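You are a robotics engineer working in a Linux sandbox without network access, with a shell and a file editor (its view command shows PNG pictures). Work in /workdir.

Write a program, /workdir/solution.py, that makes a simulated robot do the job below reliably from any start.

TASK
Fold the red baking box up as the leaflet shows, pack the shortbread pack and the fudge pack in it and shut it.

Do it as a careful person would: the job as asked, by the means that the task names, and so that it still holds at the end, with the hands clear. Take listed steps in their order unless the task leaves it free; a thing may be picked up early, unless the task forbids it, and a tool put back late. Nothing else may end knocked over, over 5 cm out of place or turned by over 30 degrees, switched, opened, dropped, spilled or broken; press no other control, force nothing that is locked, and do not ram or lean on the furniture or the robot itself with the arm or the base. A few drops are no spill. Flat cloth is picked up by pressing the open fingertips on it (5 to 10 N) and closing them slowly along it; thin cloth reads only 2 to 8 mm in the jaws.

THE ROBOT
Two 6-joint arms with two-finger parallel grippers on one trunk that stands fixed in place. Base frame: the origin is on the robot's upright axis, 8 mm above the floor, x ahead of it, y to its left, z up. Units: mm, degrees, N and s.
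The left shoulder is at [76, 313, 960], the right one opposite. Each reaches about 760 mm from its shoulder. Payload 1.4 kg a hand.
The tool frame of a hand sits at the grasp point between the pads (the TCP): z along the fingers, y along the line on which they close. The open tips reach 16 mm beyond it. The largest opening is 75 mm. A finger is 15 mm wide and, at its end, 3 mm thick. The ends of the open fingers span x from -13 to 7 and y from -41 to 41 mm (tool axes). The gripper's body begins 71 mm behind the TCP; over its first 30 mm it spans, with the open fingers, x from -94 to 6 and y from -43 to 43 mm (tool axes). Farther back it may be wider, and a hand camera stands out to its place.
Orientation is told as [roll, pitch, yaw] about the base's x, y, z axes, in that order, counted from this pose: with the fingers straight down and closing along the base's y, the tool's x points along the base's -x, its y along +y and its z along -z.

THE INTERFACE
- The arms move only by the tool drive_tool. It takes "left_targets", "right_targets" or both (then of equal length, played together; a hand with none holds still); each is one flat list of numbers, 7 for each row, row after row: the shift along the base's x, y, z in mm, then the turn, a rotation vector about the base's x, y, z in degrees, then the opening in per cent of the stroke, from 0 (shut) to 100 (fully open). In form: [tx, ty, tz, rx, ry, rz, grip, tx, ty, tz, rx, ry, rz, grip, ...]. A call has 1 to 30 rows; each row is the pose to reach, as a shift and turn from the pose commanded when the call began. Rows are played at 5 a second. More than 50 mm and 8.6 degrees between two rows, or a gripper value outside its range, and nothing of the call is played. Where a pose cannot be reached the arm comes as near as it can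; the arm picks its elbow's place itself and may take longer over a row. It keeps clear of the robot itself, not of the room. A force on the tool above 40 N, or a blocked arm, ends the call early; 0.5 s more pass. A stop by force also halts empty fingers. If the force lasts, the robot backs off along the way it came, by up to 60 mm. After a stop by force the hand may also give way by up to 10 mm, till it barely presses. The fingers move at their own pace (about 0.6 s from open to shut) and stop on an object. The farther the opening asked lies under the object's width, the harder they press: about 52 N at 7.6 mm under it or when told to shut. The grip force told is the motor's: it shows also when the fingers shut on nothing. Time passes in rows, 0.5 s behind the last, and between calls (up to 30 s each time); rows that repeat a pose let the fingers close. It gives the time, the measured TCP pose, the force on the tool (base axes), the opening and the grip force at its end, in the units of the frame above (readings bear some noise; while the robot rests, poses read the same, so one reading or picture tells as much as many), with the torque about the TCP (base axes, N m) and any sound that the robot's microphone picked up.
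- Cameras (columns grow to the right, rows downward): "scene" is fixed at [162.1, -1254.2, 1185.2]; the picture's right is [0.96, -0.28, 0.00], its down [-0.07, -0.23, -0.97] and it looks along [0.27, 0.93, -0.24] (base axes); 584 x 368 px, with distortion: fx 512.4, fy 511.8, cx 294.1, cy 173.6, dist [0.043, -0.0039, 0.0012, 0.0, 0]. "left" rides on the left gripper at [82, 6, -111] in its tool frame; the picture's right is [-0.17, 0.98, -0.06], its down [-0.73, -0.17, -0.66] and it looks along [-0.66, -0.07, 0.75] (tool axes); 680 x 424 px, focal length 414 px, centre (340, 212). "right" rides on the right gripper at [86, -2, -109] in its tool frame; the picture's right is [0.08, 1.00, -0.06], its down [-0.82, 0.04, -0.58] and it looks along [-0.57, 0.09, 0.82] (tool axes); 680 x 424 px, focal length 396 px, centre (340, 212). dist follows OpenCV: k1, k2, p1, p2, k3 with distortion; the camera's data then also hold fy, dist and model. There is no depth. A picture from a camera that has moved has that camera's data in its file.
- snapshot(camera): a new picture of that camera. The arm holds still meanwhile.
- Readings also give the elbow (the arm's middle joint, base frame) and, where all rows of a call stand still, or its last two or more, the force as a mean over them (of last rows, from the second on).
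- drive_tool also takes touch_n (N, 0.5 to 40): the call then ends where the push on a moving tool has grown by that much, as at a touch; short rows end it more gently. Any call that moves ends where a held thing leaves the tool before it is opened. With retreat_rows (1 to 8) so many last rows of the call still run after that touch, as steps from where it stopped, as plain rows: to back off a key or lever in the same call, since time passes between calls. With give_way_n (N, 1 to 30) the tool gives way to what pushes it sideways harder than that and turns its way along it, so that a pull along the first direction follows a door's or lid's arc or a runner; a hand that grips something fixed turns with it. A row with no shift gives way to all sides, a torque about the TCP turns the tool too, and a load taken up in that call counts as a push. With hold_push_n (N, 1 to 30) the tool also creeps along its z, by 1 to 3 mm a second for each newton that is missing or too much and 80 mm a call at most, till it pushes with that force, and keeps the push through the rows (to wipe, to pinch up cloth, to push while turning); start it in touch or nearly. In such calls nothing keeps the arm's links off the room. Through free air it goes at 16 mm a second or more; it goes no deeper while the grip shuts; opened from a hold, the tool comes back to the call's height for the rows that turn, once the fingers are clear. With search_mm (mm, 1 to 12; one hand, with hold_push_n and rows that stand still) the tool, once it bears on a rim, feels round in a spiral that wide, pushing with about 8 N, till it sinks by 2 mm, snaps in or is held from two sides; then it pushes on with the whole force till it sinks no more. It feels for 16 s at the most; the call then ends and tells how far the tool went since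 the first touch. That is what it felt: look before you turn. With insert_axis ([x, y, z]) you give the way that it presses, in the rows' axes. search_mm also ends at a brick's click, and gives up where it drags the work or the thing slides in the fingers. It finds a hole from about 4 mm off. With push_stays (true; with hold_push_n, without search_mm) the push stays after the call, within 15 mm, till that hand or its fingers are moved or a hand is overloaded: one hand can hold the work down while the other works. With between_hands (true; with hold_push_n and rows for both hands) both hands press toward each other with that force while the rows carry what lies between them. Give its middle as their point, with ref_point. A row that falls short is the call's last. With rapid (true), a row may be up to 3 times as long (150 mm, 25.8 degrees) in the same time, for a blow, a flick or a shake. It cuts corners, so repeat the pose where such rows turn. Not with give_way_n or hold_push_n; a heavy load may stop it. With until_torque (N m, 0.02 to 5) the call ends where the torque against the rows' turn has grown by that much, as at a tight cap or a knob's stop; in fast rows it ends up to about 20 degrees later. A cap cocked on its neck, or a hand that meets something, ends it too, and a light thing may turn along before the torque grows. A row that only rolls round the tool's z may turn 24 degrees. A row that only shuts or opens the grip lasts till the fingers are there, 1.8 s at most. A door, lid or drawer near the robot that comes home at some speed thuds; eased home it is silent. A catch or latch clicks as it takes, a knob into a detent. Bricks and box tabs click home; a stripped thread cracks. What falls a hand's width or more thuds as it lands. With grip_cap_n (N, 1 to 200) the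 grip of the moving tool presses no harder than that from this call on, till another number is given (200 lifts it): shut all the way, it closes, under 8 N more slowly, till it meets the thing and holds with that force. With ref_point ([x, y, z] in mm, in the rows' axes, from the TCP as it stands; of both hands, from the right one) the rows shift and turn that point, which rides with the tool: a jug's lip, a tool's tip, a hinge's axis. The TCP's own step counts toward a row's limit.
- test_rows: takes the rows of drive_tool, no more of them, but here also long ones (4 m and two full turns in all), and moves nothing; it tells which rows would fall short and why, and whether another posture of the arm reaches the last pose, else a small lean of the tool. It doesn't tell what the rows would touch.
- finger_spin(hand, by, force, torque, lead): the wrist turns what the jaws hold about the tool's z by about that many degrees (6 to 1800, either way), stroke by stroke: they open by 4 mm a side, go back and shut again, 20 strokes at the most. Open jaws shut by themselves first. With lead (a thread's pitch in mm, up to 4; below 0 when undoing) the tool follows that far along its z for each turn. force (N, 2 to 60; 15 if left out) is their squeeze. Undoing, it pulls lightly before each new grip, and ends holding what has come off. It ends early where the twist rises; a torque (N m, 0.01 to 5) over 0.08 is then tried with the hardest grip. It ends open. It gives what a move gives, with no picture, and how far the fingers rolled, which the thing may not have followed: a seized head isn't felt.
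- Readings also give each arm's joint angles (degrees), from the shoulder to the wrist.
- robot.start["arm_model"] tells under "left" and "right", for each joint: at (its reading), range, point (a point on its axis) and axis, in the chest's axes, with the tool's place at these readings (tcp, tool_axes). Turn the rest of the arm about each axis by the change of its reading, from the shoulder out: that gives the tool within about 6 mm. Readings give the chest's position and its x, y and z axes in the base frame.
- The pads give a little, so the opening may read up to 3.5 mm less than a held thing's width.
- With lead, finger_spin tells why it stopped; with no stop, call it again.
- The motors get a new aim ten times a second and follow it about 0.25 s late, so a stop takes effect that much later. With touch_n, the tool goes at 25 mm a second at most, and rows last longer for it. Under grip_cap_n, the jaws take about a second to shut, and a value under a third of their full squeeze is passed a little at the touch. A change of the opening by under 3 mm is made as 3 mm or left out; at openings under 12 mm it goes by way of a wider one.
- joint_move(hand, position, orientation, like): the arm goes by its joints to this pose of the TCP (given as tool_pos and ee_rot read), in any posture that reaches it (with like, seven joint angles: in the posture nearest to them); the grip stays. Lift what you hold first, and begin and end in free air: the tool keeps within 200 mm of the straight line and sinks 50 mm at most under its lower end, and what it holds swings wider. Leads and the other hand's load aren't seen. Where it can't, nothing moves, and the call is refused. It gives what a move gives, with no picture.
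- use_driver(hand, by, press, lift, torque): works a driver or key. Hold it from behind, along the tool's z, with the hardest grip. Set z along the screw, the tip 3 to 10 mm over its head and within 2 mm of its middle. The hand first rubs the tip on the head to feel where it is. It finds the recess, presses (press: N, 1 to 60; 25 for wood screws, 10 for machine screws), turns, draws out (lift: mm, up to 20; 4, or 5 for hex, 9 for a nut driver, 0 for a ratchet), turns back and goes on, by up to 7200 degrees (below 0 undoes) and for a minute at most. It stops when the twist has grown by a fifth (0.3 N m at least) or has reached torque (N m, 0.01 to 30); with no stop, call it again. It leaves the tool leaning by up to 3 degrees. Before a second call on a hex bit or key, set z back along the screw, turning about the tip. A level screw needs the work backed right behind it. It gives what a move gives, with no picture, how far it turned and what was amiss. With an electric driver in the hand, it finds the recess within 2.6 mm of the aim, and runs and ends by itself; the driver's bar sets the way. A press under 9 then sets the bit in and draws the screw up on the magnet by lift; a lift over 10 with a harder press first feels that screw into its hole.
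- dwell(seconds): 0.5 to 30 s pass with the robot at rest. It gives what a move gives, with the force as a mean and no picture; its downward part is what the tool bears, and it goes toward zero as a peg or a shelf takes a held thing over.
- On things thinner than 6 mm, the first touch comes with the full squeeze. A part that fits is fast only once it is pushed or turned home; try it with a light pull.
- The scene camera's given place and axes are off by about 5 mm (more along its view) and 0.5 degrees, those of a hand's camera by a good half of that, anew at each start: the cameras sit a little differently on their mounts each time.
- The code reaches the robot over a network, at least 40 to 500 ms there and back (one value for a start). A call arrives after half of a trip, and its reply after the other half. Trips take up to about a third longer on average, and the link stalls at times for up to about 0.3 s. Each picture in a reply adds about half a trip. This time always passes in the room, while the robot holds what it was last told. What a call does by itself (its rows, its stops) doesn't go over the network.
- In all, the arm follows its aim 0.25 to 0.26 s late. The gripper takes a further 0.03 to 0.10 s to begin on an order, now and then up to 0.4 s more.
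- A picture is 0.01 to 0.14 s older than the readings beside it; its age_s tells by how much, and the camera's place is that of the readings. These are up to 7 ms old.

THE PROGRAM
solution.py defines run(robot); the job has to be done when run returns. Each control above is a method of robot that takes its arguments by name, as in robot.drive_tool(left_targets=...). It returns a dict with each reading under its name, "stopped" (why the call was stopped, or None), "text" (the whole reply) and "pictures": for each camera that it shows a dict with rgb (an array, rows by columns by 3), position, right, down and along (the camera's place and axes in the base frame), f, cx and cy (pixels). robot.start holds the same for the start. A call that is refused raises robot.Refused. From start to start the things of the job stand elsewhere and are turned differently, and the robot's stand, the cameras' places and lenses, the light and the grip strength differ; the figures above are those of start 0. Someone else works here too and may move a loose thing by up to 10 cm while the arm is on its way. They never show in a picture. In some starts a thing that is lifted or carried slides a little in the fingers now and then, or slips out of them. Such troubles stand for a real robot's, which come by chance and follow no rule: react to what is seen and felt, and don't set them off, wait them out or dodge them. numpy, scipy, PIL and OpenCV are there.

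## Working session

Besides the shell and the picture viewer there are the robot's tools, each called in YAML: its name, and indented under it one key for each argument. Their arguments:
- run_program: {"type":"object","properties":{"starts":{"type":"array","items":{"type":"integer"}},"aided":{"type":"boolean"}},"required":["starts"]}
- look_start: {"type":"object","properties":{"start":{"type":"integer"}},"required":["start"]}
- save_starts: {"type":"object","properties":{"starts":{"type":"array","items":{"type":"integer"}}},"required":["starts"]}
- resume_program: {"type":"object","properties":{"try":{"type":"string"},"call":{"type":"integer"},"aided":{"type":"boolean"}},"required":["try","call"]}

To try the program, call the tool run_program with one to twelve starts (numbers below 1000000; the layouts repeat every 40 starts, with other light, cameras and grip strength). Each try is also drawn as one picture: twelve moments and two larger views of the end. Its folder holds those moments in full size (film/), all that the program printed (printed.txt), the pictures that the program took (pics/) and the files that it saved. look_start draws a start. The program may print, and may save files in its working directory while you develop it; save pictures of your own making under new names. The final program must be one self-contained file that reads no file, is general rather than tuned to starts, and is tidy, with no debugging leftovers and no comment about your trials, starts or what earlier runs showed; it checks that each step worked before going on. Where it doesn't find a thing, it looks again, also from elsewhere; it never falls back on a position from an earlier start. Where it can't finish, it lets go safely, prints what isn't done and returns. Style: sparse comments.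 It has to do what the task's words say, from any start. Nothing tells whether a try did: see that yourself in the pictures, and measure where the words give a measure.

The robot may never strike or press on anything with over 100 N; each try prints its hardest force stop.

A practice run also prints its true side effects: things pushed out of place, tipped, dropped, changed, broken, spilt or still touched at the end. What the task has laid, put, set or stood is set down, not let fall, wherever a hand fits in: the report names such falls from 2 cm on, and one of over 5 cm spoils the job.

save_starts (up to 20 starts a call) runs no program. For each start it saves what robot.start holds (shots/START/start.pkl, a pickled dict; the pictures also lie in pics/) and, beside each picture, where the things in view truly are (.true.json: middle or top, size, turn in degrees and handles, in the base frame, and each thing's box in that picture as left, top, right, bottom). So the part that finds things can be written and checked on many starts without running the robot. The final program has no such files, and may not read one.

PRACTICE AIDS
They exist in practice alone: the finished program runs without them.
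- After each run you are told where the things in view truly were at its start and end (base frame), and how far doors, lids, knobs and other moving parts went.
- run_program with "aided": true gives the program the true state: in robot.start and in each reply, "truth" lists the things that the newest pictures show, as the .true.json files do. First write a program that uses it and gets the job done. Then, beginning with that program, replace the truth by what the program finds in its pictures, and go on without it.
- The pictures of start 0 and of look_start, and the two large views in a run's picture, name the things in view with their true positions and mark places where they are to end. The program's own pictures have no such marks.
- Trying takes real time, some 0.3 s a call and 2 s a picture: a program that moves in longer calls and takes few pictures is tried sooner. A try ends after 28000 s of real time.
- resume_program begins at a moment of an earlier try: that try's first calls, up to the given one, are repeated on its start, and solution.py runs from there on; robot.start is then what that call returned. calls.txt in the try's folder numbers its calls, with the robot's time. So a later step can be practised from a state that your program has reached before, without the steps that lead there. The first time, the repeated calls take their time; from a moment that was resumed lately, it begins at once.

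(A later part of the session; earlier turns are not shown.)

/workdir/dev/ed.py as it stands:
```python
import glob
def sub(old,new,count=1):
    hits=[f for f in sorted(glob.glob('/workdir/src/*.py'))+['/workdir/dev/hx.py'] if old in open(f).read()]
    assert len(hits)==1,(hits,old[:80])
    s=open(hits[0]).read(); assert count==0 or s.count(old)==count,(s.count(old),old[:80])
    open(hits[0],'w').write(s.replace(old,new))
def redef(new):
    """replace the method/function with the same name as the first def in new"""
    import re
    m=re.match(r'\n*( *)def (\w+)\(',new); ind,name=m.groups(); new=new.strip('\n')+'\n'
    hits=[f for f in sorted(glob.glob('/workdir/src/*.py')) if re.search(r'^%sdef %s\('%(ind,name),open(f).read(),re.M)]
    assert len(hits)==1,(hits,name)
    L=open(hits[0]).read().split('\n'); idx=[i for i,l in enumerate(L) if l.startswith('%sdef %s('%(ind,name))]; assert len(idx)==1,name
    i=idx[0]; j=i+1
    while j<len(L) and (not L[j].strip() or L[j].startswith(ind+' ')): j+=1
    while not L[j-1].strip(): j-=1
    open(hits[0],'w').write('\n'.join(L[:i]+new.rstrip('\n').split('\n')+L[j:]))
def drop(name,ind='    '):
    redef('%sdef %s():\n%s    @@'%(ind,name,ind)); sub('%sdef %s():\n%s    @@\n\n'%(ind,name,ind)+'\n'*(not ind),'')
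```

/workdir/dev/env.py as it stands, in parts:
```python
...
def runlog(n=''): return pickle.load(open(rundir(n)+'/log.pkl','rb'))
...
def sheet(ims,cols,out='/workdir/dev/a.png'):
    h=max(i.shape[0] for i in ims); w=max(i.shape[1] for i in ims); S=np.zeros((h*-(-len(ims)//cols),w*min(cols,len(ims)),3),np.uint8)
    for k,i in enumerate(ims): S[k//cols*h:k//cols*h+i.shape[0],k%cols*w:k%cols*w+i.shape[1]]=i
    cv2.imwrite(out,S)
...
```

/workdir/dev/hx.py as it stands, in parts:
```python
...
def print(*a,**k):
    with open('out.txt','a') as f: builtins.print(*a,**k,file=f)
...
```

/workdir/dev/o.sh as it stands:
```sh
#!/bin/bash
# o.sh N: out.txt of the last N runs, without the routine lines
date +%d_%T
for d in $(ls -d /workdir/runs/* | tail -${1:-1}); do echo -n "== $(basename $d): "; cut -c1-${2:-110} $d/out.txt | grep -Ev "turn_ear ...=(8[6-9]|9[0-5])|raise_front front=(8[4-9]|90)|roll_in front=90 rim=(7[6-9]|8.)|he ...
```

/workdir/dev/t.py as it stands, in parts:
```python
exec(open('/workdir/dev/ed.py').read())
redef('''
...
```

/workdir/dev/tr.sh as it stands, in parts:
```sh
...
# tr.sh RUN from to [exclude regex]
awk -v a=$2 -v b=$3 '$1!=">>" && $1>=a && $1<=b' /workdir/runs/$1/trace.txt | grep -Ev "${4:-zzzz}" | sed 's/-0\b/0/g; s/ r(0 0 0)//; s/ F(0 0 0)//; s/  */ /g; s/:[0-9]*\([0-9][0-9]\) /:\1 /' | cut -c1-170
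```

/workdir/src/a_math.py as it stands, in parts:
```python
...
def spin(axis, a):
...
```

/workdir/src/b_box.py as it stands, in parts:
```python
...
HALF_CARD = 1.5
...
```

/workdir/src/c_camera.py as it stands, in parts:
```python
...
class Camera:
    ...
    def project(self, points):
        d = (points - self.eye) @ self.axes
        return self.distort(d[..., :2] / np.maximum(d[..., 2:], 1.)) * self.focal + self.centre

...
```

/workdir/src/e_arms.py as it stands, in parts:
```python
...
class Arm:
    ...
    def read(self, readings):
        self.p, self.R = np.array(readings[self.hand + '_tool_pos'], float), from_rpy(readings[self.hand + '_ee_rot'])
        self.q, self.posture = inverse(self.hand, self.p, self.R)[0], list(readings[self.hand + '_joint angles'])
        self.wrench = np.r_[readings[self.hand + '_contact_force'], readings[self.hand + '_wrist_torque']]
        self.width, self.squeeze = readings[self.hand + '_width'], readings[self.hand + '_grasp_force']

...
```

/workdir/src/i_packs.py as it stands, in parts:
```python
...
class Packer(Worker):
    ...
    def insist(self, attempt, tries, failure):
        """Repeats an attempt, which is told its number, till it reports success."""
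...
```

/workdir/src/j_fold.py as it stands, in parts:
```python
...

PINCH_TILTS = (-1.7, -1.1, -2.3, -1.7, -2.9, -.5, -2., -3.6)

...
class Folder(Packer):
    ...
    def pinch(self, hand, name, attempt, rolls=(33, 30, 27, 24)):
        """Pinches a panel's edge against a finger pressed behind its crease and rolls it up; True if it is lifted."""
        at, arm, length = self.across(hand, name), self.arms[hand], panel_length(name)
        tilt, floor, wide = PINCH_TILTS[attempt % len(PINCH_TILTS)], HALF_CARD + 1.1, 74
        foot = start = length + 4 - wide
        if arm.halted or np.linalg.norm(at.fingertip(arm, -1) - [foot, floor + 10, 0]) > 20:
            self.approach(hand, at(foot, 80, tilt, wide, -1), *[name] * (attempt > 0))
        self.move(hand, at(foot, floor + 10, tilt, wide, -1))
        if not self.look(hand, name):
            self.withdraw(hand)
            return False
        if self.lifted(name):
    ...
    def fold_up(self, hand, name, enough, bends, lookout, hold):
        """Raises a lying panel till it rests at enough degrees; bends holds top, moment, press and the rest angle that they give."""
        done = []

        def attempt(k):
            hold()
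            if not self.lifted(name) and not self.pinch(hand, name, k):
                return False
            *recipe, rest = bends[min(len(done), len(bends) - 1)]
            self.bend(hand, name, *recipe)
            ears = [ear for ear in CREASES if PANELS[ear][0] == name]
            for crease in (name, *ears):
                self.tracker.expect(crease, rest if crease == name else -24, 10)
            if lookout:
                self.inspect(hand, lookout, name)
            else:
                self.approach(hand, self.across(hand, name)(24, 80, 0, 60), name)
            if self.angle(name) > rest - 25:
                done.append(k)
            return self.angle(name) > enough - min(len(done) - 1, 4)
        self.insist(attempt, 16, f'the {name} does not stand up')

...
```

run_program:
  starts: [61,62,63,64,65,66,67,68]
  aided: true

```text
start 61: the program ran to its end; ended at 861 s after 472 calls; force stops 0; side effects: none; picture: runs/079_start61/film.png
truly, at the start (base frame, mm): red baking box middle [397.0, 25.0, 743.0], turned 11.0 degrees; shortbread pack middle [512.0, 355.0, 752.0], turned -16.0 degrees; red baking box inside top [397.0, 27.0, 745.0], turned 11.0 degrees; fudge pack middle [450.0, -400.0, 752.0], turned 174.0 degrees; red baking box left front ear middle [312.0, -112.0, 743.0], turned to -0.0 degrees (shut 90.0, open 0.0); red baking box wall top middle [425.0, -115.0, 743.0], turned to -0.0 degrees (shut 90.0, open 0.0); red baking box inner wall middle [431.0, -142.0, 743.0], turned to 0.0 degrees (shut 90.0, open 0.0); red baking box front wall middle [420.0, -89.0, 743.0], turned to -0.0 degrees (shut 90.0, open 0.0); red baking box lid flap middle [331.0, 351.0, 743.0], turned to 0.0 degrees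 (shut 90.0, open 0.0); red baking box left side middle [289.0, 3.0, 743.0], turned to 0.0 degrees (shut 90.0, open 0.0); red baking box lid middle [352.0, 247.0, 743.0], turned to 0.0 degrees (shut 90.0, open 0.0); red baking box left lid wing middle [253.0, 230.0, 743.0], turned to 0.0 degrees (shut 90.0, open 0.0); red baking box right front ear middle [529.0, -68.0, 743.0], turned to -0.0 degrees (shut 90.0, open 0.0); red baking box left back ear middle [266.0, 116.0, 743.0], turned to 0.0 degrees (shut 90.0, open 0.0); red baking box right lid wing middle [450.0, 270.0, 743.0], turned to 0.0 degrees (shut 90.0, open 0.0); red baking box right side middle [506.0, 47.0, 743.0], turned to 0.0 degrees (shut 90.0, open 0.0)
truly, at the end (base frame, mm): red baking box middle [392.0, -25.0, 743.0], turned 1.0 degrees; shortbread pack middle [386.0, 18.0, 755.0], turned 1.0 degrees; fudge pack middle [390.0, -56.0, 755.0], turned -179.0 degrees; red baking box wall top middle [393.0, -114.0, 791.0], turned to 90.2 degrees (shut 90.0, open 0.0); red baking box front wall middle [393.0, -117.0, 767.0], turned to 89.4 degrees (shut 90.0, open 0.0); red baking box inner wall middle [393.0, -110.0, 768.0], turned to 88.9 degrees (shut 90.0, open 0.0); red baking box lid flap middle [393.0, -105.0, 771.0], turned to 86.7 degrees (shut 90.0, open 0.0); red baking box right front ear middle [450.0, -113.0, 767.0], turned to 89.6 degrees (shut 90.0, open 0.0); red baking box back wall middle [390.0, 68.0, 767.0], turned to 87.4 degrees (shut 90.0, open 0.0); red baking box right back ear middle [450.0, 64.0, 767.0], turned to 89.4 degrees (shut 90.0, open 0.0); red baking box lid middle [392.0, -18.0, 791.0], turned to 92.9 degrees (shut 90.0, open 0.0); red baking box left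 side middle [305.0, -26.0, 767.0], turned to 89.2 degrees (shut 90.0, open 0.0); red baking box left lid wing middle [311.0, -22.0, 772.0], turned to 93.0 degrees (shut 90.0, open 0.0)
truly, parts that move: red baking box left front ear turns from 90 (shut) to 0 (open) degrees: -0 at the start, -30.3 to 170.3 on the way, 89.6 at the end; red baking box wall top turns from 90 (shut) to 0 (open) degrees: -0 at the start, -0 to 97.4 on the way, 90.2 at the end; red baking box inner wall turns from 90 (shut) to 0 (open) degrees: 0 at the start, -0.1 to 108.8 on the way, 88.9 at the end; red baking box front wall turns from 90 (shut) to 0 (open) degrees: -0 at the start, -0.1 to 90.5 on the way, 89.4 at the end; red baking box lid flap turns from 90 (shut) to 0 (open) degrees: 0 at the start, 0 to 115.2 on the way, 86.7 at the end; red baking box left side turns from 90 (shut) to 0 (open) degrees: 0 at the start, 0 to 148.4 on the way, 89.2 at the end; red baking box lid turns from 90 (shut) to 0 (open) degrees: 0 at the start, -2.1 to 92.9 on the way, 92.9 at the end; red baking box left lid wing turns from 90 (shut) to 0 (open) degrees: 0 at the start, 0 to 172 on the way, 93 at the end

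start 62: the program ran to its end; ended at 834 s after 485 calls; force stops 0; side effects: none; picture: runs/079_start62/film.png
truly, at the start (base frame, mm): red baking box middle [532.0, -30.0, 741.0], turned 158.0 degrees; shortbread pack middle [539.0, -513.0, 750.0], turned 125.0 degrees; red baking box inside top [532.0, -32.0, 743.0], turned 158.0 degrees; fudge pack middle [479.0, 289.0, 750.0], turned 56.0 degrees; red baking box right lid wing middle [354.0, -206.0, 741.0], turned to 0.0 degrees (shut 90.0, open 0.0); red baking box lid middle [449.0, -240.0, 741.0], turned to 0.0 degrees (shut 90.0, open 0.0); red baking box lid flap middle [410.0, -339.0, 741.0], turned to 0.0 degrees (shut 90.0, open 0.0); red baking box right side middle [429.0, 11.0, 741.0], turned to 0.0 degrees (shut 90.0, open 0.0); red baking box right front ear middle [473.0, 120.0, 741.0], turned to -0.0 degrees (shut 90.0, open 0.0); red baking box right back ear middle [387.0, -96.0, 741.0], turned to 0.0 degrees (shut 90.0, open 0.0); red baking box back wall middle [490.0, -138.0, 741.0], turned to -0.0 degrees (shut 90.0, open 0.0); red baking box left lid wing middle [541.0, -280.0, 741.0], turned to 0.0 degrees (shut 90.0, open 0.0); red baking box left back ear middle [592.0, -178.0, 741.0], turned to 0.0 degrees (shut 90.0, open 0.0); red baking box front wall middle [575.0, 78.0, 741.0], turned to -0.0 degrees (shut 90.0, open 0.0); red baking box wall top middle [585.0, 103.0, 741.0], turned to -0.0 degrees (shut 90.0, open 0.0); red baking box inner wall middle [595.0, 128.0, 741.0], turned to 0.0 degrees (shut 90.0, open 0.0)
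truly, at the end (base frame, mm): red baking box wall top middle [398.0, 117.0, 789.0], turned to 89.9 degrees (shut 90.0, open 0.0); red baking box front wall middle [398.0, 120.0, 765.0], turned to 89.4 degrees (shut 90.0, open 0.0); red baking box lid flap middle [398.0, 109.0, 767.0], turned to 86.7 degrees (shut 90.0, open 0.0); red baking box back wall middle [400.0, -64.0, 765.0], turned to 87.7 degrees (shut 90.0, open 0.0); red baking box lid middle [399.0, 22.0, 788.0], turned to 93.0 degrees (shut 90.0, open 0.0); red baking box right side middle [312.0, 28.0, 765.0], turned to 89.3 degrees (shut 90.0, open 0.0); red baking box right lid wing middle [318.0, 24.0, 769.0], turned to 92.8 degrees (shut 90.0, open 0.0)
truly, parts that move: red baking box right lid wing turns from 90 (shut) to 0 (open) degrees: 0 at the start, 0 to 172 on the way, 92.8 at the end; red baking box lid turns from 90 (shut) to 0 (open) degrees: 0 at the start, -2.2 to 93 on the way, 93 at the end; red baking box lid flap turns from 90 (shut) to 0 (open) degrees: 0 at the start, 0 to 119.6 on the way, 86.7 at the end; red baking box right side turns from 90 (shut) to 0 (open) degrees: 0 at the start, 0 to 160.7 on the way, 89.3 at the end; red baking box right front ear turns from 90 (shut) to 0 (open) degrees: -0 at the start, -74.5 to 172 on the way, 89.6 at the end; red baking box right back ear turns from 90 (shut) to 0 (open) degrees: 0 at the start, -74.5 to 171 on the way, 89.4 at the end; red baking box back wall turns from 90 (shut) to 0 (open) degrees: -0 at the start, -0 to 90.5 on the way, 87.7 at the end; red baking box left lid wing turns from 90 (shut) to 0 (open) degrees: 0 at the start, 0 to 172 on the way, 92.7 at the end

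start 63: the program ran to its end; ended at 905 s after 530 calls; force stops 0; side effects: none; picture: runs/079_start63/film.png
truly, at the start (base frame, mm): red baking box middle [435.0, -276.0, 749.0], turned -24.0 degrees; shortbread pack middle [301.0, -526.0, 758.0], turned -132.0 degrees; red baking box inside top [436.0, -274.0, 751.0], turned -24.0 degrees; fudge pack middle [611.0, 232.0, 758.0], turned 28.0 degrees; red baking box left front ear middle [286.0, -337.0, 749.0], turned to -0.0 degrees (shut 90.0, open 0.0); red baking box front wall middle [388.0, -381.0, 749.0], turned to -0.0 degrees (shut 90.0, open 0.0); red baking box wall top middle [377.0, -406.0, 749.0], turned to -0.0 degrees (shut 90.0, open 0.0); red baking box inner wall middle [366.0, -431.0, 749.0], turned to 0.0 degrees (shut 90.0, open 0.0); red baking box left side middle [334.0, -230.0, 749.0], turned to 0.0 degrees (shut 90.0, open 0.0); red baking box left back ear middle [382.0, -125.0, 749.0], turned to 0.0 degrees (shut 90.0, open 0.0); red baking box left lid wing middle [437.0, -25.0, 749.0], turned to 0.0 degrees (shut 90.0, open 0.0); red baking box right front ear middle [488.0, -428.0, 749.0], turned to -0.0 degrees (shut 90.0, open 0.0); red baking box right side middle [536.0, -321.0, 749.0], turned to 0.0 degrees (shut 90.0, open 0.0); red baking box back wall middle [483.0, -170.0, 749.0], turned to -0.0 degrees (shut 90.0, open 0.0); red baking box lid middle [528.0, -69.0, 749.0], turned to 0.0 degrees (shut 90.0, open 0.0); red baking box lid flap middle [571.0, 27.0, 749.0], turned to 0.0 degrees (shut 90.0, open 0.0)
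truly, at the end (base frame, mm): red baking box middle [379.0, -26.0, 749.0], turned -1.0 degrees; shortbread pack middle [380.0, -54.0, 761.0], turned 0.0 degrees; fudge pack middle [378.0, 14.0, 761.0], turned -1.0 degrees; red baking box wall top middle [378.0, -115.0, 797.0], turned to 89.8 degrees (shut 90.0, open 0.0); red baking box front wall middle [378.0, -118.0, 773.0], turned to 89.4 degrees (shut 90.0, open 0.0); red baking box inner wall middle [378.0, -111.0, 774.0], turned to 89.3 degrees (shut 90.0, open 0.0); red baking box lid flap middle [378.0, -107.0, 777.0], turned to 86.8 degrees (shut 90.0, open 0.0); red baking box right front ear middle [436.0, -115.0, 774.0], turned to 89.6 degrees (shut 90.0, open 0.0); red baking box back wall middle [381.0, 66.0, 773.0], turned to 87.4 degrees (shut 90.0, open 0.0); red baking box left back ear middle [321.0, 63.0, 774.0], turned to 89.4 degrees (shut 90.0, open 0.0); red baking box right back ear middle [440.0, 61.0, 774.0], turned to 89.4 degrees (shut 90.0, open 0.0); christmas card middle [694.0, -595.0, 808.0], turned -91.0 degrees; red baking box lid middle [380.0, -19.0, 797.0], turned to 92.8 degrees (shut 90.0, open 0.0); red baking box left side middle [293.0, -25.0, 773.0], turned to 89.2 degrees (shut 90.0, open 0.0); red baking box left lid wing middle [298.0, -21.0, 778.0], turned to 92.1 degrees (shut 90.0, open 0.0)
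truly, parts that move: red baking box left front ear turns from 90 (shut) to 0 (open) degrees: -0 at the start, -77.8 to 172 on the way, 89.6 at the end; red baking box front wall turns from 90 (shut) to 0 (open) degrees: -0 at the start, -0.1 to 90.5 on the way, 89.4 at the end; red baking box wall top turns from 90 (shut) to 0 (open) degrees: -0 at the start, -0 to 97.2 on the way, 89.8 at the end; red baking box inner wall turns from 90 (shut) to 0 (open) degrees: 0 at the start, 0 to 107.6 on the way, 89.3 at the end; red baking box left side turns from 90 (shut) to 0 (open) degrees: 0 at the start, 0 to 161.3 on the way, 89.2 at the end; red baking box left back ear turns from 90 (shut) to 0 (open) degrees: 0 at the start, -77.8 to 171.6 on the way, 89.4 at the end; red baking box left lid wing turns from 90 (shut) to 0 (open) degrees: 0 at the start, 0 to 172 on the way, 92.1 at the end; red baking box right front ear turns from 90 (shut) to 0 (open) degrees: -0 at the start, -46.9 to 172 on the way, 89.6 at the end

start 64: the program ran to its end; ended at 889 s after 496 calls; force stops 0; side effects: none; picture: runs/079_start64/film.png
truly, at the start (base frame, mm): red baking box middle [490.0, -20.0, 750.0], turned 32.0 degrees; shortbread pack middle [656.0, -270.0, 759.0], turned -82.0 degrees; red baking box inside top [489.0, -19.0, 752.0], turned 32.0 degrees; fudge pack middle [554.0, 484.0, 759.0], turned -164.0 degrees; red baking box lid middle [371.0, 172.0, 750.0], turned to -0.0 degrees (shut 90.0, open 0.0); red baking box lid flap middle [315.0, 262.0, 750.0], turned to 0.0 degrees (shut 90.0, open 0.0); red baking box left lid wing middle [283.0, 122.0, 750.0], turned to 0.0 degrees (shut 90.0, open 0.0); red baking box right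 lid wing middle [454.0, 228.0, 750.0], turned to 0.0 degrees (shut 90.0, open 0.0); red baking box back wall middle [429.0, 78.0, 750.0], turned to -0.0 degrees (shut 90.0, open 0.0); red baking box left back ear middle [335.0, 19.0, 750.0], turned to 0.0 degrees (shut 90.0, open 0.0); red baking box right back ear middle [523.0, 136.0, 750.0], turned to 0.0 degrees (shut 90.0, open 0.0); red baking box left side middle [396.0, -79.0, 750.0], turned to 0.0 degrees (shut 90.0, open 0.0); red baking box right side middle [584.0, 38.0, 750.0], turned to 0.0 degrees (shut 90.0, open 0.0); red baking box left front ear middle [458.0, -178.0, 750.0], turned to -0.0 degrees (shut 90.0, open 0.0); red baking box front wall middle [551.0, -119.0, 750.0], turned to -0.0 degrees (shut 90.0, open 0.0); red baking box right front ear middle [646.0, -62.0, 750.0], turned to -0.0 degrees (shut 90.0, open 0.0)
truly, at the end (base frame, mm): red baking box middle [393.0, -29.0, 750.0], turned 1.0 degrees; shortbread pack middle [392.0, -59.0, 762.0], turned -179.0 degrees; fudge pack middle [392.0, 11.0, 762.0], turned -179.0 degrees; red baking box wall top middle [395.0, -118.0, 798.0], turned to 90.2 degrees (shut 90.0, open 0.0); red baking box front wall middle [395.0, -121.0, 775.0], turned to 89.4 degrees (shut 90.0, open 0.0); red baking box inner wall middle [395.0, -114.0, 775.0], turned to 89.0 degrees (shut 90.0, open 0.0); red baking box lid flap middle [394.0, -110.0, 777.0], turned to 87.2 degrees (shut 90.0, open 0.0); red baking box right front ear middle [452.0, -117.0, 775.0], turned to 89.6 degrees (shut 90.0, open 0.0); red baking box back wall middle [392.0, 63.0, 775.0], turned to 88.2 degrees (shut 90.0, open 0.0); red baking box right back ear middle [452.0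, 59.0, 775.0], turned to 90.9 degrees (shut 90.0, open 0.0); red baking box lid middle [393.0, -23.0, 797.0], turned to 92.6 degrees (shut 90.0, open 0.0); red baking box left side middle [307.0, -31.0, 775.0], turned to 89.3 degrees (shut 90.0, open 0.0); red baking box left lid wing middle [312.0, -27.0, 779.0], turned to 93.3 degrees (shut 90.0, open 0.0)
truly, parts that move: red baking box lid turns from 90 (shut) to 0 (open) degrees: -0 at the start, -1.9 to 92.6 on the way, 92.6 at the end; red baking box lid flap turns from 90 (shut) to 0 (open) degrees: 0 at the start, 0 to 119 on the way, 87.2 at the end; red baking box left lid wing turns from 90 (shut) to 0 (open) degrees: 0 at the start, 0 to 172 on the way, 93.3 at the end; red baking box right lid wing turns from 90 (shut) to 0 (open) degrees: 0 at the start, 0 to 172 on the way, 93.3 at the end; red baking box back wall turns from 90 (shut) to 0 (open) degrees: -0 at the start, -0 to 90.5 on the way, 88.2 at the end; red baking box left back ear turns from 90 (shut) to 0 (open) degrees: 0 at the start, -77.1 to 171.6 on the way, 89.4 at the end; red baking box right back ear turns from 90 (shut) to 0 (open) degrees: 0 at the start, -39.3 to 171.5 on the way, 90.9 at the end; red baking box left side turns from 90 (shut) to 0 (open) degrees: 0 at the start, 0 to 161 on the way, 89.3 at the end

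start 65: the program ran to its end; ended at 982 s after 505 calls; force stops 0; side effects: none; picture: runs/079_start65/film.png
truly, at the start (base frame, mm): red baking box middle [340.0, -82.0, 748.0], turned 18.0 degrees; shortbread pack middle [298.0, 301.0, 757.0], turned -26.0 degrees; red baking box inside top [340.0, -81.0, 750.0], turned 18.0 degrees; fudge pack middle [498.0, -425.0, 757.0], turned -36.0 degrees; red baking box back wall middle [304.0, 28.0, 748.0], turned to -0.0 degrees (shut 90.0, open 0.0); red baking box left back ear middle [199.0, -8.0, 748.0], turned to 0.0 degrees (shut 90.0, open 0.0); red baking box lid middle [269.0, 133.0, 748.0], turned to 0.0 degrees (shut 90.0, open 0.0); red baking box left lid wing middle [173.0, 104.0, 748.0], turned to 0.0 degrees (shut 90.0, open 0.0); red baking box right back ear middle [409.0, 62.0, 748.0], turned to 0.0 degrees (shut 90.0, open 0.0); red baking box right lid wing middle [364.0, 167.0, 748.0], turned to 0.0 degrees (shut 90.0, open 0.0); red baking box left side middle [235.0, -117.0, 748.0], turned to 0.0 degrees (shut 90.0, open 0.0); red baking box lid flap middle [236.0, 233.0, 748.0], turned to 0.0 degrees (shut 90.0, open 0.0); red baking box right side middle [446.0, -47.0, 748.0], turned to 0.0 degrees (shut 90.0, open 0.0); red baking box front wall middle [377.0, -192.0, 748.0], turned to -0.0 degrees (shut 90.0, open 0.0); red baking box left front ear middle [273.0, -228.0, 748.0], turned to -0.0 degrees (shut 90.0, open 0.0); red baking box wall top middle [386.0, -218.0, 748.0], turned to -0.0 degrees (shut 90.0, open 0.0)
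truly, at the end (base frame, mm): red baking box middle [384.0, -25.0, 748.0], turned 1.0 degrees; shortbread pack middle [381.0, 15.0, 760.0], turned 1.0 degrees; fudge pack middle [383.0, -55.0, 760.0], turned 1.0 degrees; red baking box wall top middle [385.0, -113.0, 797.0], turned to 90.2 degrees (shut 90.0, open 0.0); red baking box front wall middle [385.0, -117.0, 773.0], turned to 89.4 degrees (shut 90.0, open 0.0); red baking box inner wall middle [385.0, -109.0, 773.0], turned to 89.0 degrees (shut 90.0, open 0.0); red baking box lid flap middle [385.0, -105.0, 774.0], turned to 87.3 degrees (shut 90.0, open 0.0); red baking box right front ear middle [443.0, -112.0, 773.0], turned to 89.6 degrees (shut 90.0, open 0.0); red baking box back wall middle [383.0, 68.0, 773.0], turned to 88.5 degrees (shut 90.0, open 0.0); red baking box right back ear middle [443.0, 64.0, 773.0], turned to 90.0 degrees (shut 90.0, open 0.0); red baking box lid middle [384.0, -18.0, 795.0], turned to 92.6 degrees (shut 90.0, open 0.0); red baking box left side middle [297.0, -26.0, 773.0], turned to 89.3 degrees (shut 90.0, open 0.0)
truly, parts that move: red baking box back wall turns from 90 (shut) to 0 (open) degrees: -0 at the start, -0 to 90.5 on the way, 88.5 at the end; red baking box left back ear turns from 90 (shut) to 0 (open) degrees: 0 at the start, -30.4 to 171.7 on the way, 89.5 at the end; red baking box lid turns from 90 (shut) to 0 (open) degrees: 0 at the start, -2.1 to 92.6 on the way, 92.6 at the end; red baking box left lid wing turns from 90 (shut) to 0 (open) degrees: 0 at the start, 0 to 172 on the way, 93.5 at the end; red baking box right back ear turns from 90 (shut) to 0 (open) degrees: 0 at the start, -43.9 to 170.2 on the way, 90 at the end; red baking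 box right lid wing turns from 90 (shut) to 0 (open) degrees: 0 at the start, 0 to 172 on the way, 93.8 at the end; red baking box left side turns from 90 (shut) to 0 (open) degrees: 0 at the start, 0 to 148.3 on the way, 89.3 at the end; red baking box lid flap turns from 90 (shut) to 0 (open) degrees: 0 at the start, -0.1 to 123.7 on the way, 87.3 at the end

start 66: the program ran to its end; ended at 1045 s after 518 calls; force stops 0; side effects: none; picture: runs/079_start66/film.png
truly, at the start (base frame, mm): red baking box middle [426.0, 95.0, 738.0], turned 55.0 degrees; shortbread pack middle [378.0, 462.0, 747.0], turned -135.0 degrees; red baking box inside top [424.0, 96.0, 740.0], turned 55.0 degrees; fudge pack middle [477.0, -231.0, 747.0], turned -16.0 degrees; red baking box back wall middle [332.0, 162.0, 738.0], turned to -0.0 degrees (shut 90.0, open 0.0); red baking box right back ear middle [396.0, 252.0, 738.0], turned to 0.0 degrees (shut 90.0, open 0.0); red baking box lid middle [241.0, 226.0, 738.0], turned to -0.0 degrees (shut 90.0, open 0.0); red baking box right lid wing middle [297.0, 310.0, 738.0], turned to 0.0 degrees (shut 90.0, open 0.0); red baking box left back ear middle [268.0, 72.0, 738.0], turned to 0.0 degrees (shut 90.0, open 0.0); red baking box right side middle [490.0, 185.0, 738.0], turned to -0.0 degrees (shut 90.0, open 0.0); red baking box left lid wing middle [180.0, 146.0, 738.0], turned to 0.0 degrees (shut 90.0, open 0.0); red baking box lid flap middle [155.0, 288.0, 738.0], turned to -0.0 degrees (shut 90.0, open 0.0); red baking box left side middle [362.0, 5.0, 738.0], turned to 0.0 degrees (shut 90.0, open 0.0); red baking box front wall middle [520.0, 28.0, 738.0], turned to -0.0 degrees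 (shut 90.0, open 0.0); red baking box right front ear middle [586.0, 117.0, 738.0], turned to -0.0 degrees (shut 90.0, open 0.0); red baking box wall top middle [543.0, 12.0, 738.0], turned to 0.0 degrees (shut 90.0, open 0.0)
truly, at the end (base frame, mm): red baking box middle [384.0, -28.0, 738.0], turned 1.0 degrees; shortbread pack middle [381.0, 12.0, 750.0], turned 1.0 degrees; red baking box inside top [384.0, -27.0, 740.0], turned 1.0 degrees; fudge pack middle [386.0, -58.0, 750.0], turned 1.0 degrees; red baking box wall top middle [386.0, -117.0, 786.0], turned to 90.2 degrees (shut 90.0, open 0.0); red baking box front wall middle [386.0, -120.0, 762.0], turned to 89.4 degrees (shut 90.0, open 0.0); red baking box inner wall middle [386.0, -113.0, 763.0], turned to 88.9 degrees (shut 90.0, open 0.0); red baking box lid flap middle [386.0, -109.0, 765.0], turned to 87.0 degrees (shut 90.0, open 0.0); red baking box back wall middle [382.0, 64.0, 762.0], turned to 87.8 degrees (shut 90.0, open 0.0); red baking box left back ear middle [322.0, 59.0, 763.0], turned to 89.4 degrees (shut 90.0, open 0.0); red baking box right back ear middle [441.0, 61.0, 762.0], turned to 90.5 degrees (shut 90.0, open 0.0); red baking box lid middle [384.0, -21.0, 786.0], turned to 92.7 degrees (shut 90.0, open 0.0); red baking box left side middle [297.0, -30.0, 762.0], turned to 89.2 degrees (shut 90.0, open 0.0)
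truly, parts that move: red baking box back wall turns from 90 (shut) to 0 (open) degrees: -0 at the start, -0 to 90.5 on the way, 87.8 at the end; red baking box right back ear turns from 90 (shut) to 0 (open) degrees: 0 at the start, -44.8 to 172 on the way, 90.5 at the end; red baking box lid turns from 90 (shut) to 0 (open) degrees: -0 at the start, -1.8 to 92.7 on the way, 92.7 at the end; red baking box right lid wing turns from 90 (shut) to 0 (open) degrees: 0 at the start, 0 to 172 on the way, 94.7 at the end; red baking box left back ear turns from 90 (shut) to 0 (open) degrees: 0 at the start, -30.7 to 171.5 on the way, 89.4 at the end; red baking box right side turns from 90 (shut) to 0 (open) degrees: -0 at the start, -0 to 152.5 on the way, 90.4 at the end; red baking box left lid wing turns from 90 (shut) to 0 (open) degrees: 0 at the start, 0 to 172 on the way, 94.7 at the end; red baking box lid flap turns from 90 (shut) to 0 (open) degrees: -0 at the start, -0 to 118 on the way, 87 at the end

start 67: the program ran to its end; ended at 1033 s after 578 calls; force stops 0; side effects: none; picture: runs/079_start67/film.png
truly, at the start (base frame, mm): red baking box middle [394.0, -77.0, 751.0], turned 40.0 degrees; shortbread pack middle [560.0, -392.0, 759.0], turned -36.0 degrees; red baking box inside top [392.0, -75.0, 752.0], turned 40.0 degrees; fudge pack middle [269.0, 324.0, 759.0], turned -134.0 degrees; red baking box back wall middle [320.0, 12.0, 751.0], turned to -0.0 degrees (shut 90.0, open 0.0); red baking box lid middle [249.0, 98.0, 751.0], turned to -0.0 degrees (shut 90.0, open 0.0); red baking box right lid wing middle [325.0, 164.0, 751.0], turned to 0.0 degrees (shut 90.0, open 0.0); red baking box right back ear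 middle [405.0, 83.0, 751.0], turned to 0.0 degrees (shut 90.0, open 0.0); red baking box left lid wing middle [170.0, 36.0, 751.0], turned to 0.0 degrees (shut 90.0, open 0.0); red baking box left back ear middle [235.0, -58.0, 751.0], turned to 0.0 degrees (shut 90.0, open 0.0); red baking box lid flap middle [181.0, 179.0, 751.0], turned to 0.0 degrees (shut 90.0, open 0.0); red baking box right side middle [479.0, -6.0, 751.0], turned to 0.0 degrees (shut 90.0, open 0.0); red baking box left side middle [308.0, -147.0, 751.0], turned to 0.0 degrees (shut 90.0, open 0.0); red baking box left front ear middle [383.0, -238.0, 751.0], turned to -0.0 degrees (shut 90.0, open 0.0); red baking box front wall middle [467.0, -166.0, 751.0], turned to -0.0 degrees (shut 90.0, open 0.0); red baking box right front ear middle [554.0, -96.0, 751.0], turned to -0.0 degrees (shut 90.0, open 0.0)
truly, at the end (base frame, mm): red baking box middle [388.0, -28.0, 751.0], turned 2.0 degrees; shortbread pack middle [386.0, -57.0, 762.0], turned 3.0 degrees; red baking box inside top [388.0, -26.0, 752.0], turned 2.0 degrees; fudge pack middle [388.0, 11.0, 762.0], turned -178.0 degrees; red baking box wall top middle [392.0, -116.0, 799.0], turned to 89.7 degrees (shut 90.0, open 0.0); red baking box front wall middle [392.0, -120.0, 775.0], turned to 89.4 degrees (shut 90.0, open 0.0); red baking box inner wall middle [392.0, -112.0, 775.0], turned to 89.5 degrees (shut 90.0, open 0.0); red baking box lid flap middle [391.0, -108.0, 778.0], turned to 87.7 degrees (shut 90.0, open 0.0); red baking box back wall middle [385.0, 64.0, 775.0], turned to 88.3 degrees (shut 90.0, open 0.0); red baking box left back ear middle [325.0, 58.0, 775.0], turned to 89.5 degrees (shut 90.0, open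 0.0); red baking box right back ear middle [444.0, 61.0, 774.0], turned to 93.2 degrees (shut 90.0, open 0.0); red baking box lid middle [388.0, -22.0, 798.0], turned to 92.1 degrees (shut 90.0, open 0.0); red baking box left side middle [302.0, -31.0, 775.0], turned to 89.2 degrees (shut 90.0, open 0.0); red baking box left lid wing middle [307.0, -28.0, 779.0], turned to 93.0 degrees (shut 90.0, open 0.0)
truly, parts that move: red baking box back wall turns from 90 (shut) to 0 (open) degrees: -0 at the start, -0 to 90.6 on the way, 88.3 at the end; red baking box lid turns from 90 (shut) to 0 (open) degrees: -0 at the start, -1.4 to 92.1 on the way, 92.1 at the end; red baking box right lid wing turns from 90 (shut) to 0 (open) degrees: 0 at the start, 0 to 172 on the way, 93.8 at the end; red baking box right back ear turns from 90 (shut) to 0 (open) degrees: 0 at the start, -45.6 to 170.6 on the way, 93.2 at the end; red baking box left lid wing turns from 90 (shut) to 0 (open) degrees: 0 at the start, 0 to 172 on the way, 93 at the end; red baking box left back ear turns from 90 (shut) to 0 (open) degrees: 0 at the start, -71.4 to 170.1 on the way, 89.5 at the end; red baking box lid flap turns from 90 (shut) to 0 (open) degrees: 0 at the start, 0 to 116.8 on the way, 87.7 at the end; red baking box right side turns from 90 (shut) to 0 (open) degrees: 0 at the start, 0 to 152.9 on the way, 90.6 at the end

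start 68: the program ran to its end; ended at 989 s after 553 calls; force stops 0; side effects: none; picture: runs/079_start68/film.png
truly, at the start (base frame, mm): red baking box middle [459.0, 27.0, 741.0], turned 40.0 degrees; shortbread pack middle [357.0, 423.0, 750.0], turned -20.0 degrees; red baking box inside top [458.0, 28.0, 743.0], turned 40.0 degrees; fudge pack middle [535.0, -357.0, 750.0], turned -111.0 degrees; red baking box lid middle [312.0, 199.0, 741.0], turned to -0.0 degrees (shut 90.0, open 0.0); red baking box left lid wing middle [233.0, 136.0, 741.0], turned to 0.0 degrees (shut 90.0, open 0.0); red baking box back wall middle [384.0, 115.0, 741.0], turned to -0.0 degrees (shut 90.0, open 0.0); red baking box left back ear middle [300.0, 43.0, 741.0], turned to 0.0 degrees (shut 90.0, open 0.0); red baking box lid flap middle [243.0, 280.0, 741.0], turned to 0.0 degrees (shut 90.0, open 0.0); red baking box right lid wing middle [387.0, 267.0, 741.0], turned to 0.0 degrees (shut 90.0, open 0.0); red baking box right back ear middle [468.0, 186.0, 741.0], turned to 0.0 degrees (shut 90.0, open 0.0); red baking box left side middle [374.0, -45.0, 741.0], turned to 0.0 degrees (shut 90.0, open 0.0); red baking box right side middle [543.0, 99.0, 741.0], turned to -0.0 degrees (shut 90.0, open 0.0); red baking box front wall middle [534.0, -61.0, 741.0], turned to -0.0 degrees (shut 90.0, open 0.0); red baking box left front ear middle [451.0, -134.0, 741.0], turned to -0.0 degrees (shut 90.0, open 0.0); red baking box wall top middle [552.0, -82.0, 741.0], turned to -0.0 degrees (shut 90.0, open 0.0)
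truly, at the end (base frame, mm): red baking box middle [383.0, -27.0, 741.0], turned 0.0 degrees; shortbread pack middle [383.0, 13.0, 753.0], turned 0.0 degrees; fudge pack middle [381.0, -56.0, 753.0], turned -180.0 degrees; red baking box wall top middle [384.0, -115.0, 789.0], turned to 89.7 degrees (shut 90.0, open 0.0); red baking box front wall middle [384.0, -119.0, 765.0], turned to 89.4 degrees (shut 90.0, open 0.0); red baking box inner wall middle [384.0, -111.0, 766.0], turned to 89.4 degrees (shut 90.0, open 0.0); red baking box lid flap middle [384.0, -107.0, 769.0], turned to 86.7 degrees (shut 90.0, open 0.0); red baking box right front ear middle [441.0, -115.0, 766.0], turned to 89.6 degrees (shut 90.0, open 0.0); red baking box back wall middle [382.0, 66.0, 765.0], turned to 87.4 degrees (shut 90.0, open 0.0); red baking box right back ear middle [442.0, 62.0, 766.0], turned to 89.4 degrees (shut 90.0, open 0.0); red baking box lid middle [383.0, -20.0, 789.0], turned to 92.9 degrees (shut 90.0, open 0.0); red baking box left side middle [296.0, -27.0, 765.0], turned to 89.2 degrees (shut 90.0, open 0.0); red baking box left lid wing middle [302.0, -23.0, 770.0], turned to 93.4 degrees (shut 90.0, open 0.0)
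truly, parts that move: red baking box lid turns from 90 (shut) to 0 (open) degrees: -0 at the start, -1.3 to 92.9 on the way, 92.9 at the end; red baking box left lid wing turns from 90 (shut) to 0 (open) degrees: 0 at the start, 0 to 172 on the way, 93.4 at the end; red baking box back wall turns from 90 (shut) to 0 (open) degrees: -0 at the start, -0 to 90.5 on the way, 87.4 at the end; red baking box left back ear turns from 90 (shut) to 0 (open) degrees: 0 at the start, -78 to 170.9 on the way, 89.4 at the end; red baking box lid flap turns from 90 (shut) to 0 (open) degrees: 0 at the start, 0 to 109.5 on the way, 86.7 at the end; red baking box right lid wing turns from 90 (shut) to 0 (open) degrees: 0 at the start, 0 to 172 on the way, 92.8 at the end; red baking box right back ear turns from 90 (shut) to 0 (open) degrees: 0 at the start, -45.9 to 169.6 on the way, 89.4 at the end; red baking box left side turns from 90 (shut) to 0 (open) degrees: 0 at the start, 0 to 161.1 on the way, 89.2 at the end
```

```bash
cd /workdir && dev/o.sh 8
```

```text
04_19:49:26
== 079_start61: edge 236 2 box (391 20 747 11) off(7 3 -4 0)|33 slide (-11 -50 -11)(10 3 2)|END t=861 calls=472 pics=74|
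== 079_start62: edge 334 -2 box (530 -28 743 158) off(-3 2 -2 0)|34 slide (-135 56 22)(-20 5 -6)|47 slide (-20 3 6)(-2 3 -1)|408 pick shortbread None|END t=834 calls=485 pics=79|
== 079_start63: edge 254 -13 box (439 -274 751 -24) off(-3 -3 -2 0)|54 slide (-60 245 25)(10 -31 -5)|86 slide (-16 32 6)(-6 3 0)|END t=905 calls=530 pics=84|
== 079_start64: edge 300 5 box (482 -18 753 32) off(6 -6 -3 0)|18 slide (-102 -12 -32)(24 -5 7)|32 slide (-18 4 -7)(11 0 2)|46 draw_near |43 pick shortbread None|END t=888 calls=496 pics=81|
== 079_start65: edge 198 8 box (344 -87 750 18) off(-2 6 -2 0)|34 slide (38 56 -18)(0 -2 4)|48 slide (-3 7 -4)(0 6 1)|1-RW=0|2-RW=6|3-RW=30|4-RW=37|5+RW=72|END t=982 calls=505 pics=80|
== 079_start66: edge 272 10 box (425 92 740 54) off(3 1 -2 1)|51 slide (-46 -123 -55)(21 6 14)|66 slide (-23 -5 -14)(6 -1 4)|80 slide (-7 3 -4)(0 3 1)|439 pick shortbread None|END t=1044 calls=518 pics=85|
== 079_start67: edge 130 -1 box (390 -78 752 40) off(4 -2 -1 0)|33 slide (-9 48 -40)(21 -3 15)|48 slide (-18 5 -15)(14 0 5)|63 slide (-10 3 -5)(7 4 1)|1-RW=0|2-RW=2|3-RW=2|4-RW=7|5-RW=8|6-RW=30|7-RW=33|8+RW=70|END t=1033 calls=578 pics=93|
== 079_start68: edge 266 1 box (460 25 743 41) off(0 2 -2 -1)|36 slide (-80 -55 -40)(30 5 12)|51 slide (-33 -3 -12)(10 3 4)|65 slide (-13 -1 -4)(-1 3 2)|1-RS=4|1-RW=10|1-LW=2|3-LW=48|4+LW=72|517 look#84 l lift_lid:1606 (-3 -2 -1 -1) flap=63/57|END t=989 calls=553 pics=88|
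```

```bash
cd /workdir && grep -n ">> [0-9]* pinch [0-5].RW" runs/079_start67/trace.txt | tr '\n' ' '; awk '/>> [0-9]* bend flap/{f=1} f&&/>> [0-9]* pinch 6/{exit} f' runs/079_start67/trace.txt | grep -E "pinch:" | sed 's/-0\b/0/g; s/ r(0 0 0)//; s/ F(0 0 0)//; s/  */ /g; s/:[0-9]*\([0-9][0-9]\) /:\1 /' | cut -c1-110; ls dev
```

```text
382:>> 348 pinch 0-RW=0 390:>> 359 pinch 1-RW=0 399:>> 366 pinch 2-RW=2 407:>> 374 pinch 3-RW=2 417:>> 381 pinch 4-RW=7 425:>> 390 pinch 5-RW=8 351 look#63 l pinch:80 (2 1 -1 0)
352 pinch:81 l (50 268 11) e(-2 0 -1) F(0 0 2) |1 w75/0 
353 look#64 l pinch:82 (2 3 -1 0) RW=-2/0
354 pinch:87 l (51 269 6) e(-1 1 -2) F(0 0 1) |4 w75/0 dB(2 3 -1 0)
356 pinch:89 l (49 268 3) e(-3 0 0) F(-4 0 -23) |25 w75/0 
357 pinch:93 l (49 267 3) e(0 -1 0) F(-4 0 -23) |23 w75/0 
358 pinch:01 l (50 266 4) e(0 -2 2) r(-1 2 -1) F(-5 1 -22) |21 w41/0 
359 pinch:07 l (50 267 14) e(-2 -1 -1) |5 w74/0 
360 pinch:81 l (50 268 12) e(-1 0 -1) F(0 0 1) |8 w74/0 
361 look#65 l pinch:82 (1 -1 -1 0) RW=0/0
362 pinch:87 l (51 269 7) e(0 1 -1) F(0 0 1) |4 w74/0 dB(1 -1 -1 0)
363 pinch:89 l (51 268 4) e(0 0 1) F(-4 0 -24) |26 w74/0 
364 pinch:93 l (49 267 2) e(-2 -1 0) F(-4 0 -23) |23 w74/0 
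365 pinch:01 l (48 267 1) e(-3 -1 -2) r(-1 2 -1) F(-7 1 -18) |22 w45/0 
366 pinch:07 l (48 269 14) e(-4 1 0) F(0 0 1) |6 w74/0 
367 pinch:81 l (50 269 12) e(-1 1 -1) F(0 0 2) |1 w74/0 
368 look#66 l pinch:82 (1 1 -1 0) RW=-2/0
369 pinch:87 l (48 269 8) e(-4 1 0) F(0 0 1) |4 w74/0 dB(1 1 -1 0)
371 pinch:89 l (52 269 3) e(0 1 0) F(-4 0 -23) |26 w74/0 
372 pinch:93 l (51 270 2) e(-1 2 0) F(-4 0 -23) |23 w74/0 
373 pinch:01 l (51 268 4) e(0 -1 1) r(0 2 -1) F(-4 1 -22) |18 w44/0 RW=2
374 pinch:07 l (49 269 15) e(-2 1 0) F(0 0 1) |5 w74/0 
375 pinch:81 l (51 268 12) e(-1 0 0) |5 w74/0 
376 look#67 l pinch:82 (0 0 -1 0) RW=1/2
377 pinch:87 l (51 269 8) e(-1 1 0) |2 w74/0 
378 pinch:89 l (50 266 3) e(-1 -2 1) F(-4 0 -23) |26 w74/0 
379 pinch:93 l (48 267 2) e(-2 1 -1) F(-4 0 -22) |24 w74/0 
380 pinch:01 l (47 266 2) e(-3 1 -1) r(0 3 0) F(-4 0 -22) |19 w39/0 
381 pinch:07 l (50 269 15) e(-2 1 1) |6 w74/0 
382 pinch:81 l (50 269 13) e(-2 1 0) F(0 0 1) |7 w74/0 
383 look#68 l pinch:82 (1 1 -1 0) RW=-1/2
384 pinch:87 l (54 266 9) e(2 -2 1) F(0 0 -1) |2 w74/0 
387 pinch:89 l (52 268 3) e(0 0 0) F(-4 0 -21) |25 w73/0 
388 pinch:93 l (53 269 3) e(1 0 1) F(-4 0 -23) |25 w73/0 
389 pinch:01 l (56 267 4) e(4 -2 1) r(0 0 -1) F(-6 1 -21) |17 w44/0 RW=7
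390 pinch:07 l (49 269 14) e(-3 1 -1) F(0 0 1) |6 w74/0 
391 pinch:81 l (52 268 13) e(0 0 1) F(0 0 -1) |2 w74/0 
392 look#69 l pinch:82 (1 1 -1 0) RW=6/7
393 pinch:87 l (52 268 8) e(0 0 0) F(0 0 1) |2 w74/0 
394 pinch:89 l (49 267 3) e(-2 -1 0) r(0 1 0) F(-4 0 -24) |23 w73/0 
395 pinch:93 l (48 268 2) e(-2 0 -1) F(-4 0 -21) |22 w73/0 
396 pinch:01 l (45 267 0) e(-4 0 -3) r(0 3 0) F(-4 1 -22) |21 w37/0 
397 pinch:07 l (51 269 15) e(-1 1 1) |6 w74/0 
398 pinch:81 l (51 268 12) e(-1 0 0) F(0 0 1) |3 w74/0 
399 look#70 l pinch:82 (1 0 -1 0) RW=7/8
400 pinch:87 l (53 267 7) e(2 -1 -1) |5 w74/0 dB(1 0 -1 0)
401 pinch:89 l (50 267 2) e(-2 -1 -1) F(-4 0 -22) |25 w73/0 
402 pinch:93 l (50 267 2) e(0 0 0) F(-4 0 -22) |22 w73/0 
403 pinch:01 l (56 265 5) e(6 -2 2) r(-1 -1 0) F(-7 0 -20) |18 w51/8 RW=65
404 pinch:07 l (52 267 15) e(0 -1 0) F(0 0 -1) |7 w74/0 RW=30
a.png
b.png
ba.py
bp.py
cal.pkl
cal.py
cal2.pkl
cal2.py
cal3.pkl
cal3.py
dry.py
dry_old.py
e1.py
e2.py
e3.py
e4.py
e5.py
e6.py
e7.py
e8.py
e9.py
ed.py
edges.pkl
env.py
ex.py
fit0.py
found.pkl
fr.py
gt.py
gv.py
hx.py
hx_old.py
kin.py
kp.py
lib.py
m0.png
m1.png
m2.png
m3.png
mk.sh
mont.py
mosaic.npy
o.sh
pr.py
reach.py
src_old
st.py
summ.py
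t.py
t0.py
t1.py
t2.py
tipfit.py
tr.sh
vis.py
x1.py
x2.py
x3.py
xp.py
```

```bash
cd /workdir && cat > dev/ps.py <<'EOF'
import sys,glob,re,collections
T=(-1.7, -1.1, -2.3, -1.7, -2.9, -.5, -2., -3.6)
S=collections.defaultdict(list)
for d in sorted(sum((glob.glob('/workdir/runs/'+a+'*') for a in sys.argv[1:]),[])):
    last=collections.defaultdict(int)
    try: L=open(d+'/out.txt').read()
    except: continue
    for k,s,n,a in re.findall(r'pinch (\d+)([+-])(\w+)=(-?\d+)',L):
        if last[n]<4: S[n[-1] if n[-1] in 'SW' else n,int(k)].append(int(a))
        last[n]=int(a)
for k in sorted(S): print(k,T[k[1]%8],sorted(S[k]))
EOF
python3 dev/ps.py 073 078 079
```

```text
('S', 0) -1.7 [0, 0, 1, 3, 5, 6, 7, 7, 7, 7, 7, 7, 8, 9, 12, 16, 19, 19, 20, 20, 20, 20, 20, 20, 20, 20, 20, 20, 20, 20, 21, 21, 21, 21, 21, 21, 21, 21, 21, 21, 21, 22, 22, 22]
('S', 1) -1.1 [0, 4, 6, 22]
('S', 2) -2.3 [6]
('W', 0) -1.7 [0, 0, 0, 0, 1, 1, 3, 3, 4, 4, 4, 4, 5, 5, 5, 5, 6, 6, 6, 6, 6, 6, 7, 7, 7, 7, 7, 8, 8, 8, 8, 9, 11, 11, 14, 18, 20, 24, 24, 25, 28]
('W', 1) -1.1 [0, 0, 0, 1, 1, 2, 24, 28]
('W', 2) -2.3 [2, 4, 6, 6, 11, 28]
('W', 3) -1.7 [2]
('W', 4) -2.9 [7]
('flap', 0) -1.7 [8, 10, 15, 15, 17, 18, 18, 20, 20, 20, 21, 22, 22, 22, 22, 23, 24, 24, 24, 25, 25, 28]
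('inner', 0) -1.7 [0, 0, 5, 5, 5, 6, 6, 6, 7, 7, 7, 7, 8, 8, 8, 8, 8, 9, 9, 9, 10]
('inner', 1) -1.1 [6, 13]
('inner', 2) -2.3 [9]
```

```bash
cd /workdir && cat > /tmp/e.py <<'EOF'
exec(open('/workdir/dev/ed.py').read())
sub("PINCH_TILTS = (-1.7, -1.1, -2.3, -1.7, -2.9, -.5, -2., -3.6)","PINCH_TILTS = (-1.7, -2., -1.2, -2.4, -1.7, -.6, -3., -2.)")
sub("tilt, floor, wide = PINCH_TILTS[attempt % len(PINCH_TILTS)], HALF_CARD + 1.1, 74","tilt, floor, wide = PINCH_TILTS[attempt % len(PINCH_TILTS)] - .6 * ('wing' in name), HALF_CARD + 1.1, 74")
sub("self.insist(attempt, 16, f'the {name} does not stand up')","self.insist(attempt, 24, f'the {name} does not stand up')")
EOF
python3 /tmp/e.py; sed -i 's/^T=.*/T=(-1.7, -2., -1.2, -2.4, -1.7, -.6, -3., -2.)/' dev/ps.py; cat dev/env.py | head -30
cat > dev/lf.py <<'EOF'
exec(open('/workdir/dev/env.py').read())
import glob
ims=[]
for d in sorted(glob.glob('/workdir/runs/07[89]*')):
    best=(0,None)
    for e in runlog(d.split('/')[-1]):
        t=e['truth'].get('leaflet')
        if not t or e['name']=='scene': continue
        p=dict(e['pic']); p['rgb']=np.zeros((424,680,3),np.uint8); cam=Camera(p); R=spin(2,t['yaw']); s=np.array(t['size'])
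        C=np.array([t['centre']+R@[a*s[0]*.56,0,b*s[2]*.58] for a,b in((-1,1),(1,1),(1,-1),(-1,-1))])
        if ((C-cam.eye)@p['along']).min()<50: continue
        uv=cam.project(C)
        ins=((uv>-10)&(uv<[690,434])).all()
        ar=abs(cv2.contourArea(uv.astype(np.float32)))*ins
        if ar>best[0]: best=(ar,e,uv)
    if best[0]:
        _,e,uv=best; im=cv2.imdecode(e['pic']['rgb'],1)[:,:,::-1]
        ims.append(cv2.warpPerspective(im,cv2.getPerspectiveTransform(uv.astype(np.float32),np.float32([[0,0],[400,0],[400,300],[0,300]])),(400,300)))
print(len(ims),s); sheet(ims[:9],3)
EOF
OMP_NUM_THREADS=1 python3 dev/lf.py
```

```text
import glob,pickle,sys,json
for _f in sorted(glob.glob('/workdir/src/*.py')): exec(compile(open(_f).read(),_f,'exec'))
exec(open('/workdir/dev/hx.py').read()); from builtins import print
def rundir(n=''): return sorted(glob.glob('/workdir/runs/%s*'%n))[-1]
def runlog(n=''): return pickle.load(open(rundir(n)+'/log.pkl','rb'))
def mkview(e):
    p=dict(e['pic']); p['rgb']=cv2.imdecode(p['rgb'],1); c=Camera(p); c.eye=e['eye']; return View(e['name'],c,e['q'],e['load'])
def overlay(v,t,sc=1):
    im=cv2.resize(np.ascontiguousarray(v.cam.pic['rgb'][:,:,::-1]),None,fx=sc,fy=sc,interpolation=cv2.INTER_AREA)
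    if t is not None:
        i,P,uv,n=v.rims(t.camera(v)[0],t.box); m,f=v.search(uv,n,3)
        for u,ok in zip(uv,f&(abs(m)<1.5)): cv2.circle(im,tuple(np.round((u+.5)*sc-.5).astype(int).tolist()),1,(0,255,0) if ok else (255,60,0),-1)
    return im
def sheet(ims,cols,out='/workdir/dev/a.png'):
    h=max(i.shape[0] for i in ims); w=max(i.shape[1] for i in ims); S=np.zeros((h*-(-len(ims)//cols),w*min(cols,len(ims)),3),np.uint8)
    for k,i in enumerate(ims): S[k//cols*h:k//cols*h+i.shape[0],k%cols*w:k%cols*w+i.shape[1]]=i
    cv2.imwrite(out,S)
def shot(s):
    T={}
    for c in ('scene','left','right'):
        for t in json.load(open(f'/workdir/shots/{s}/pics/000_{c}.true.json'))['things']: T[t['name'].replace('red baking box ','').replace('red baking ','')]=t
    return pickle.load(open(f'/workdir/shots/{s}/start.pkl','rb')),T
def truepose(T):
    c=np.array(T['box']['centre']); L={'lid flap':(0,332.2),'lid':(0,226.3),'inner wall':(0,-170),'left lid wing':(-100.7,229.5),'right lid wing':(100.7,229.5),'box':(0,0),'wall top':(0,-143.1),'front wall':(0,-115.7),'back wall':(0,115.7),'left side':(-110.7,0),'right side':(110.7,0)}
    a=np.array([complex(*L[k]) for k in L if k in T]); b=np.array([complex(*T[k]['centre'][:2]) for k in L if k in T])
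    r=((b-b.mean())*np.conj(a-a.mean())).sum(); r/=abs(r); o=b.mean()-r*a.mean()
    return np.array([o.real,o.imag,(sum(T['box']['foot_top_z'])+c[2])/3]),np.degrees(np.angle(r))
FLAT_=dict.fromkeys(CREASES,0)
def startviews(st): return [View(c,Camera(st['pictures'][c]),inverse(c,np.array(st[c+'_tool_pos']),from_rpy(st[c+'_ee_rot']))[0] if c!='scene' else None) for c in ('scene','left','right')]
def found(s):
5 [420. 193. 265.]
```

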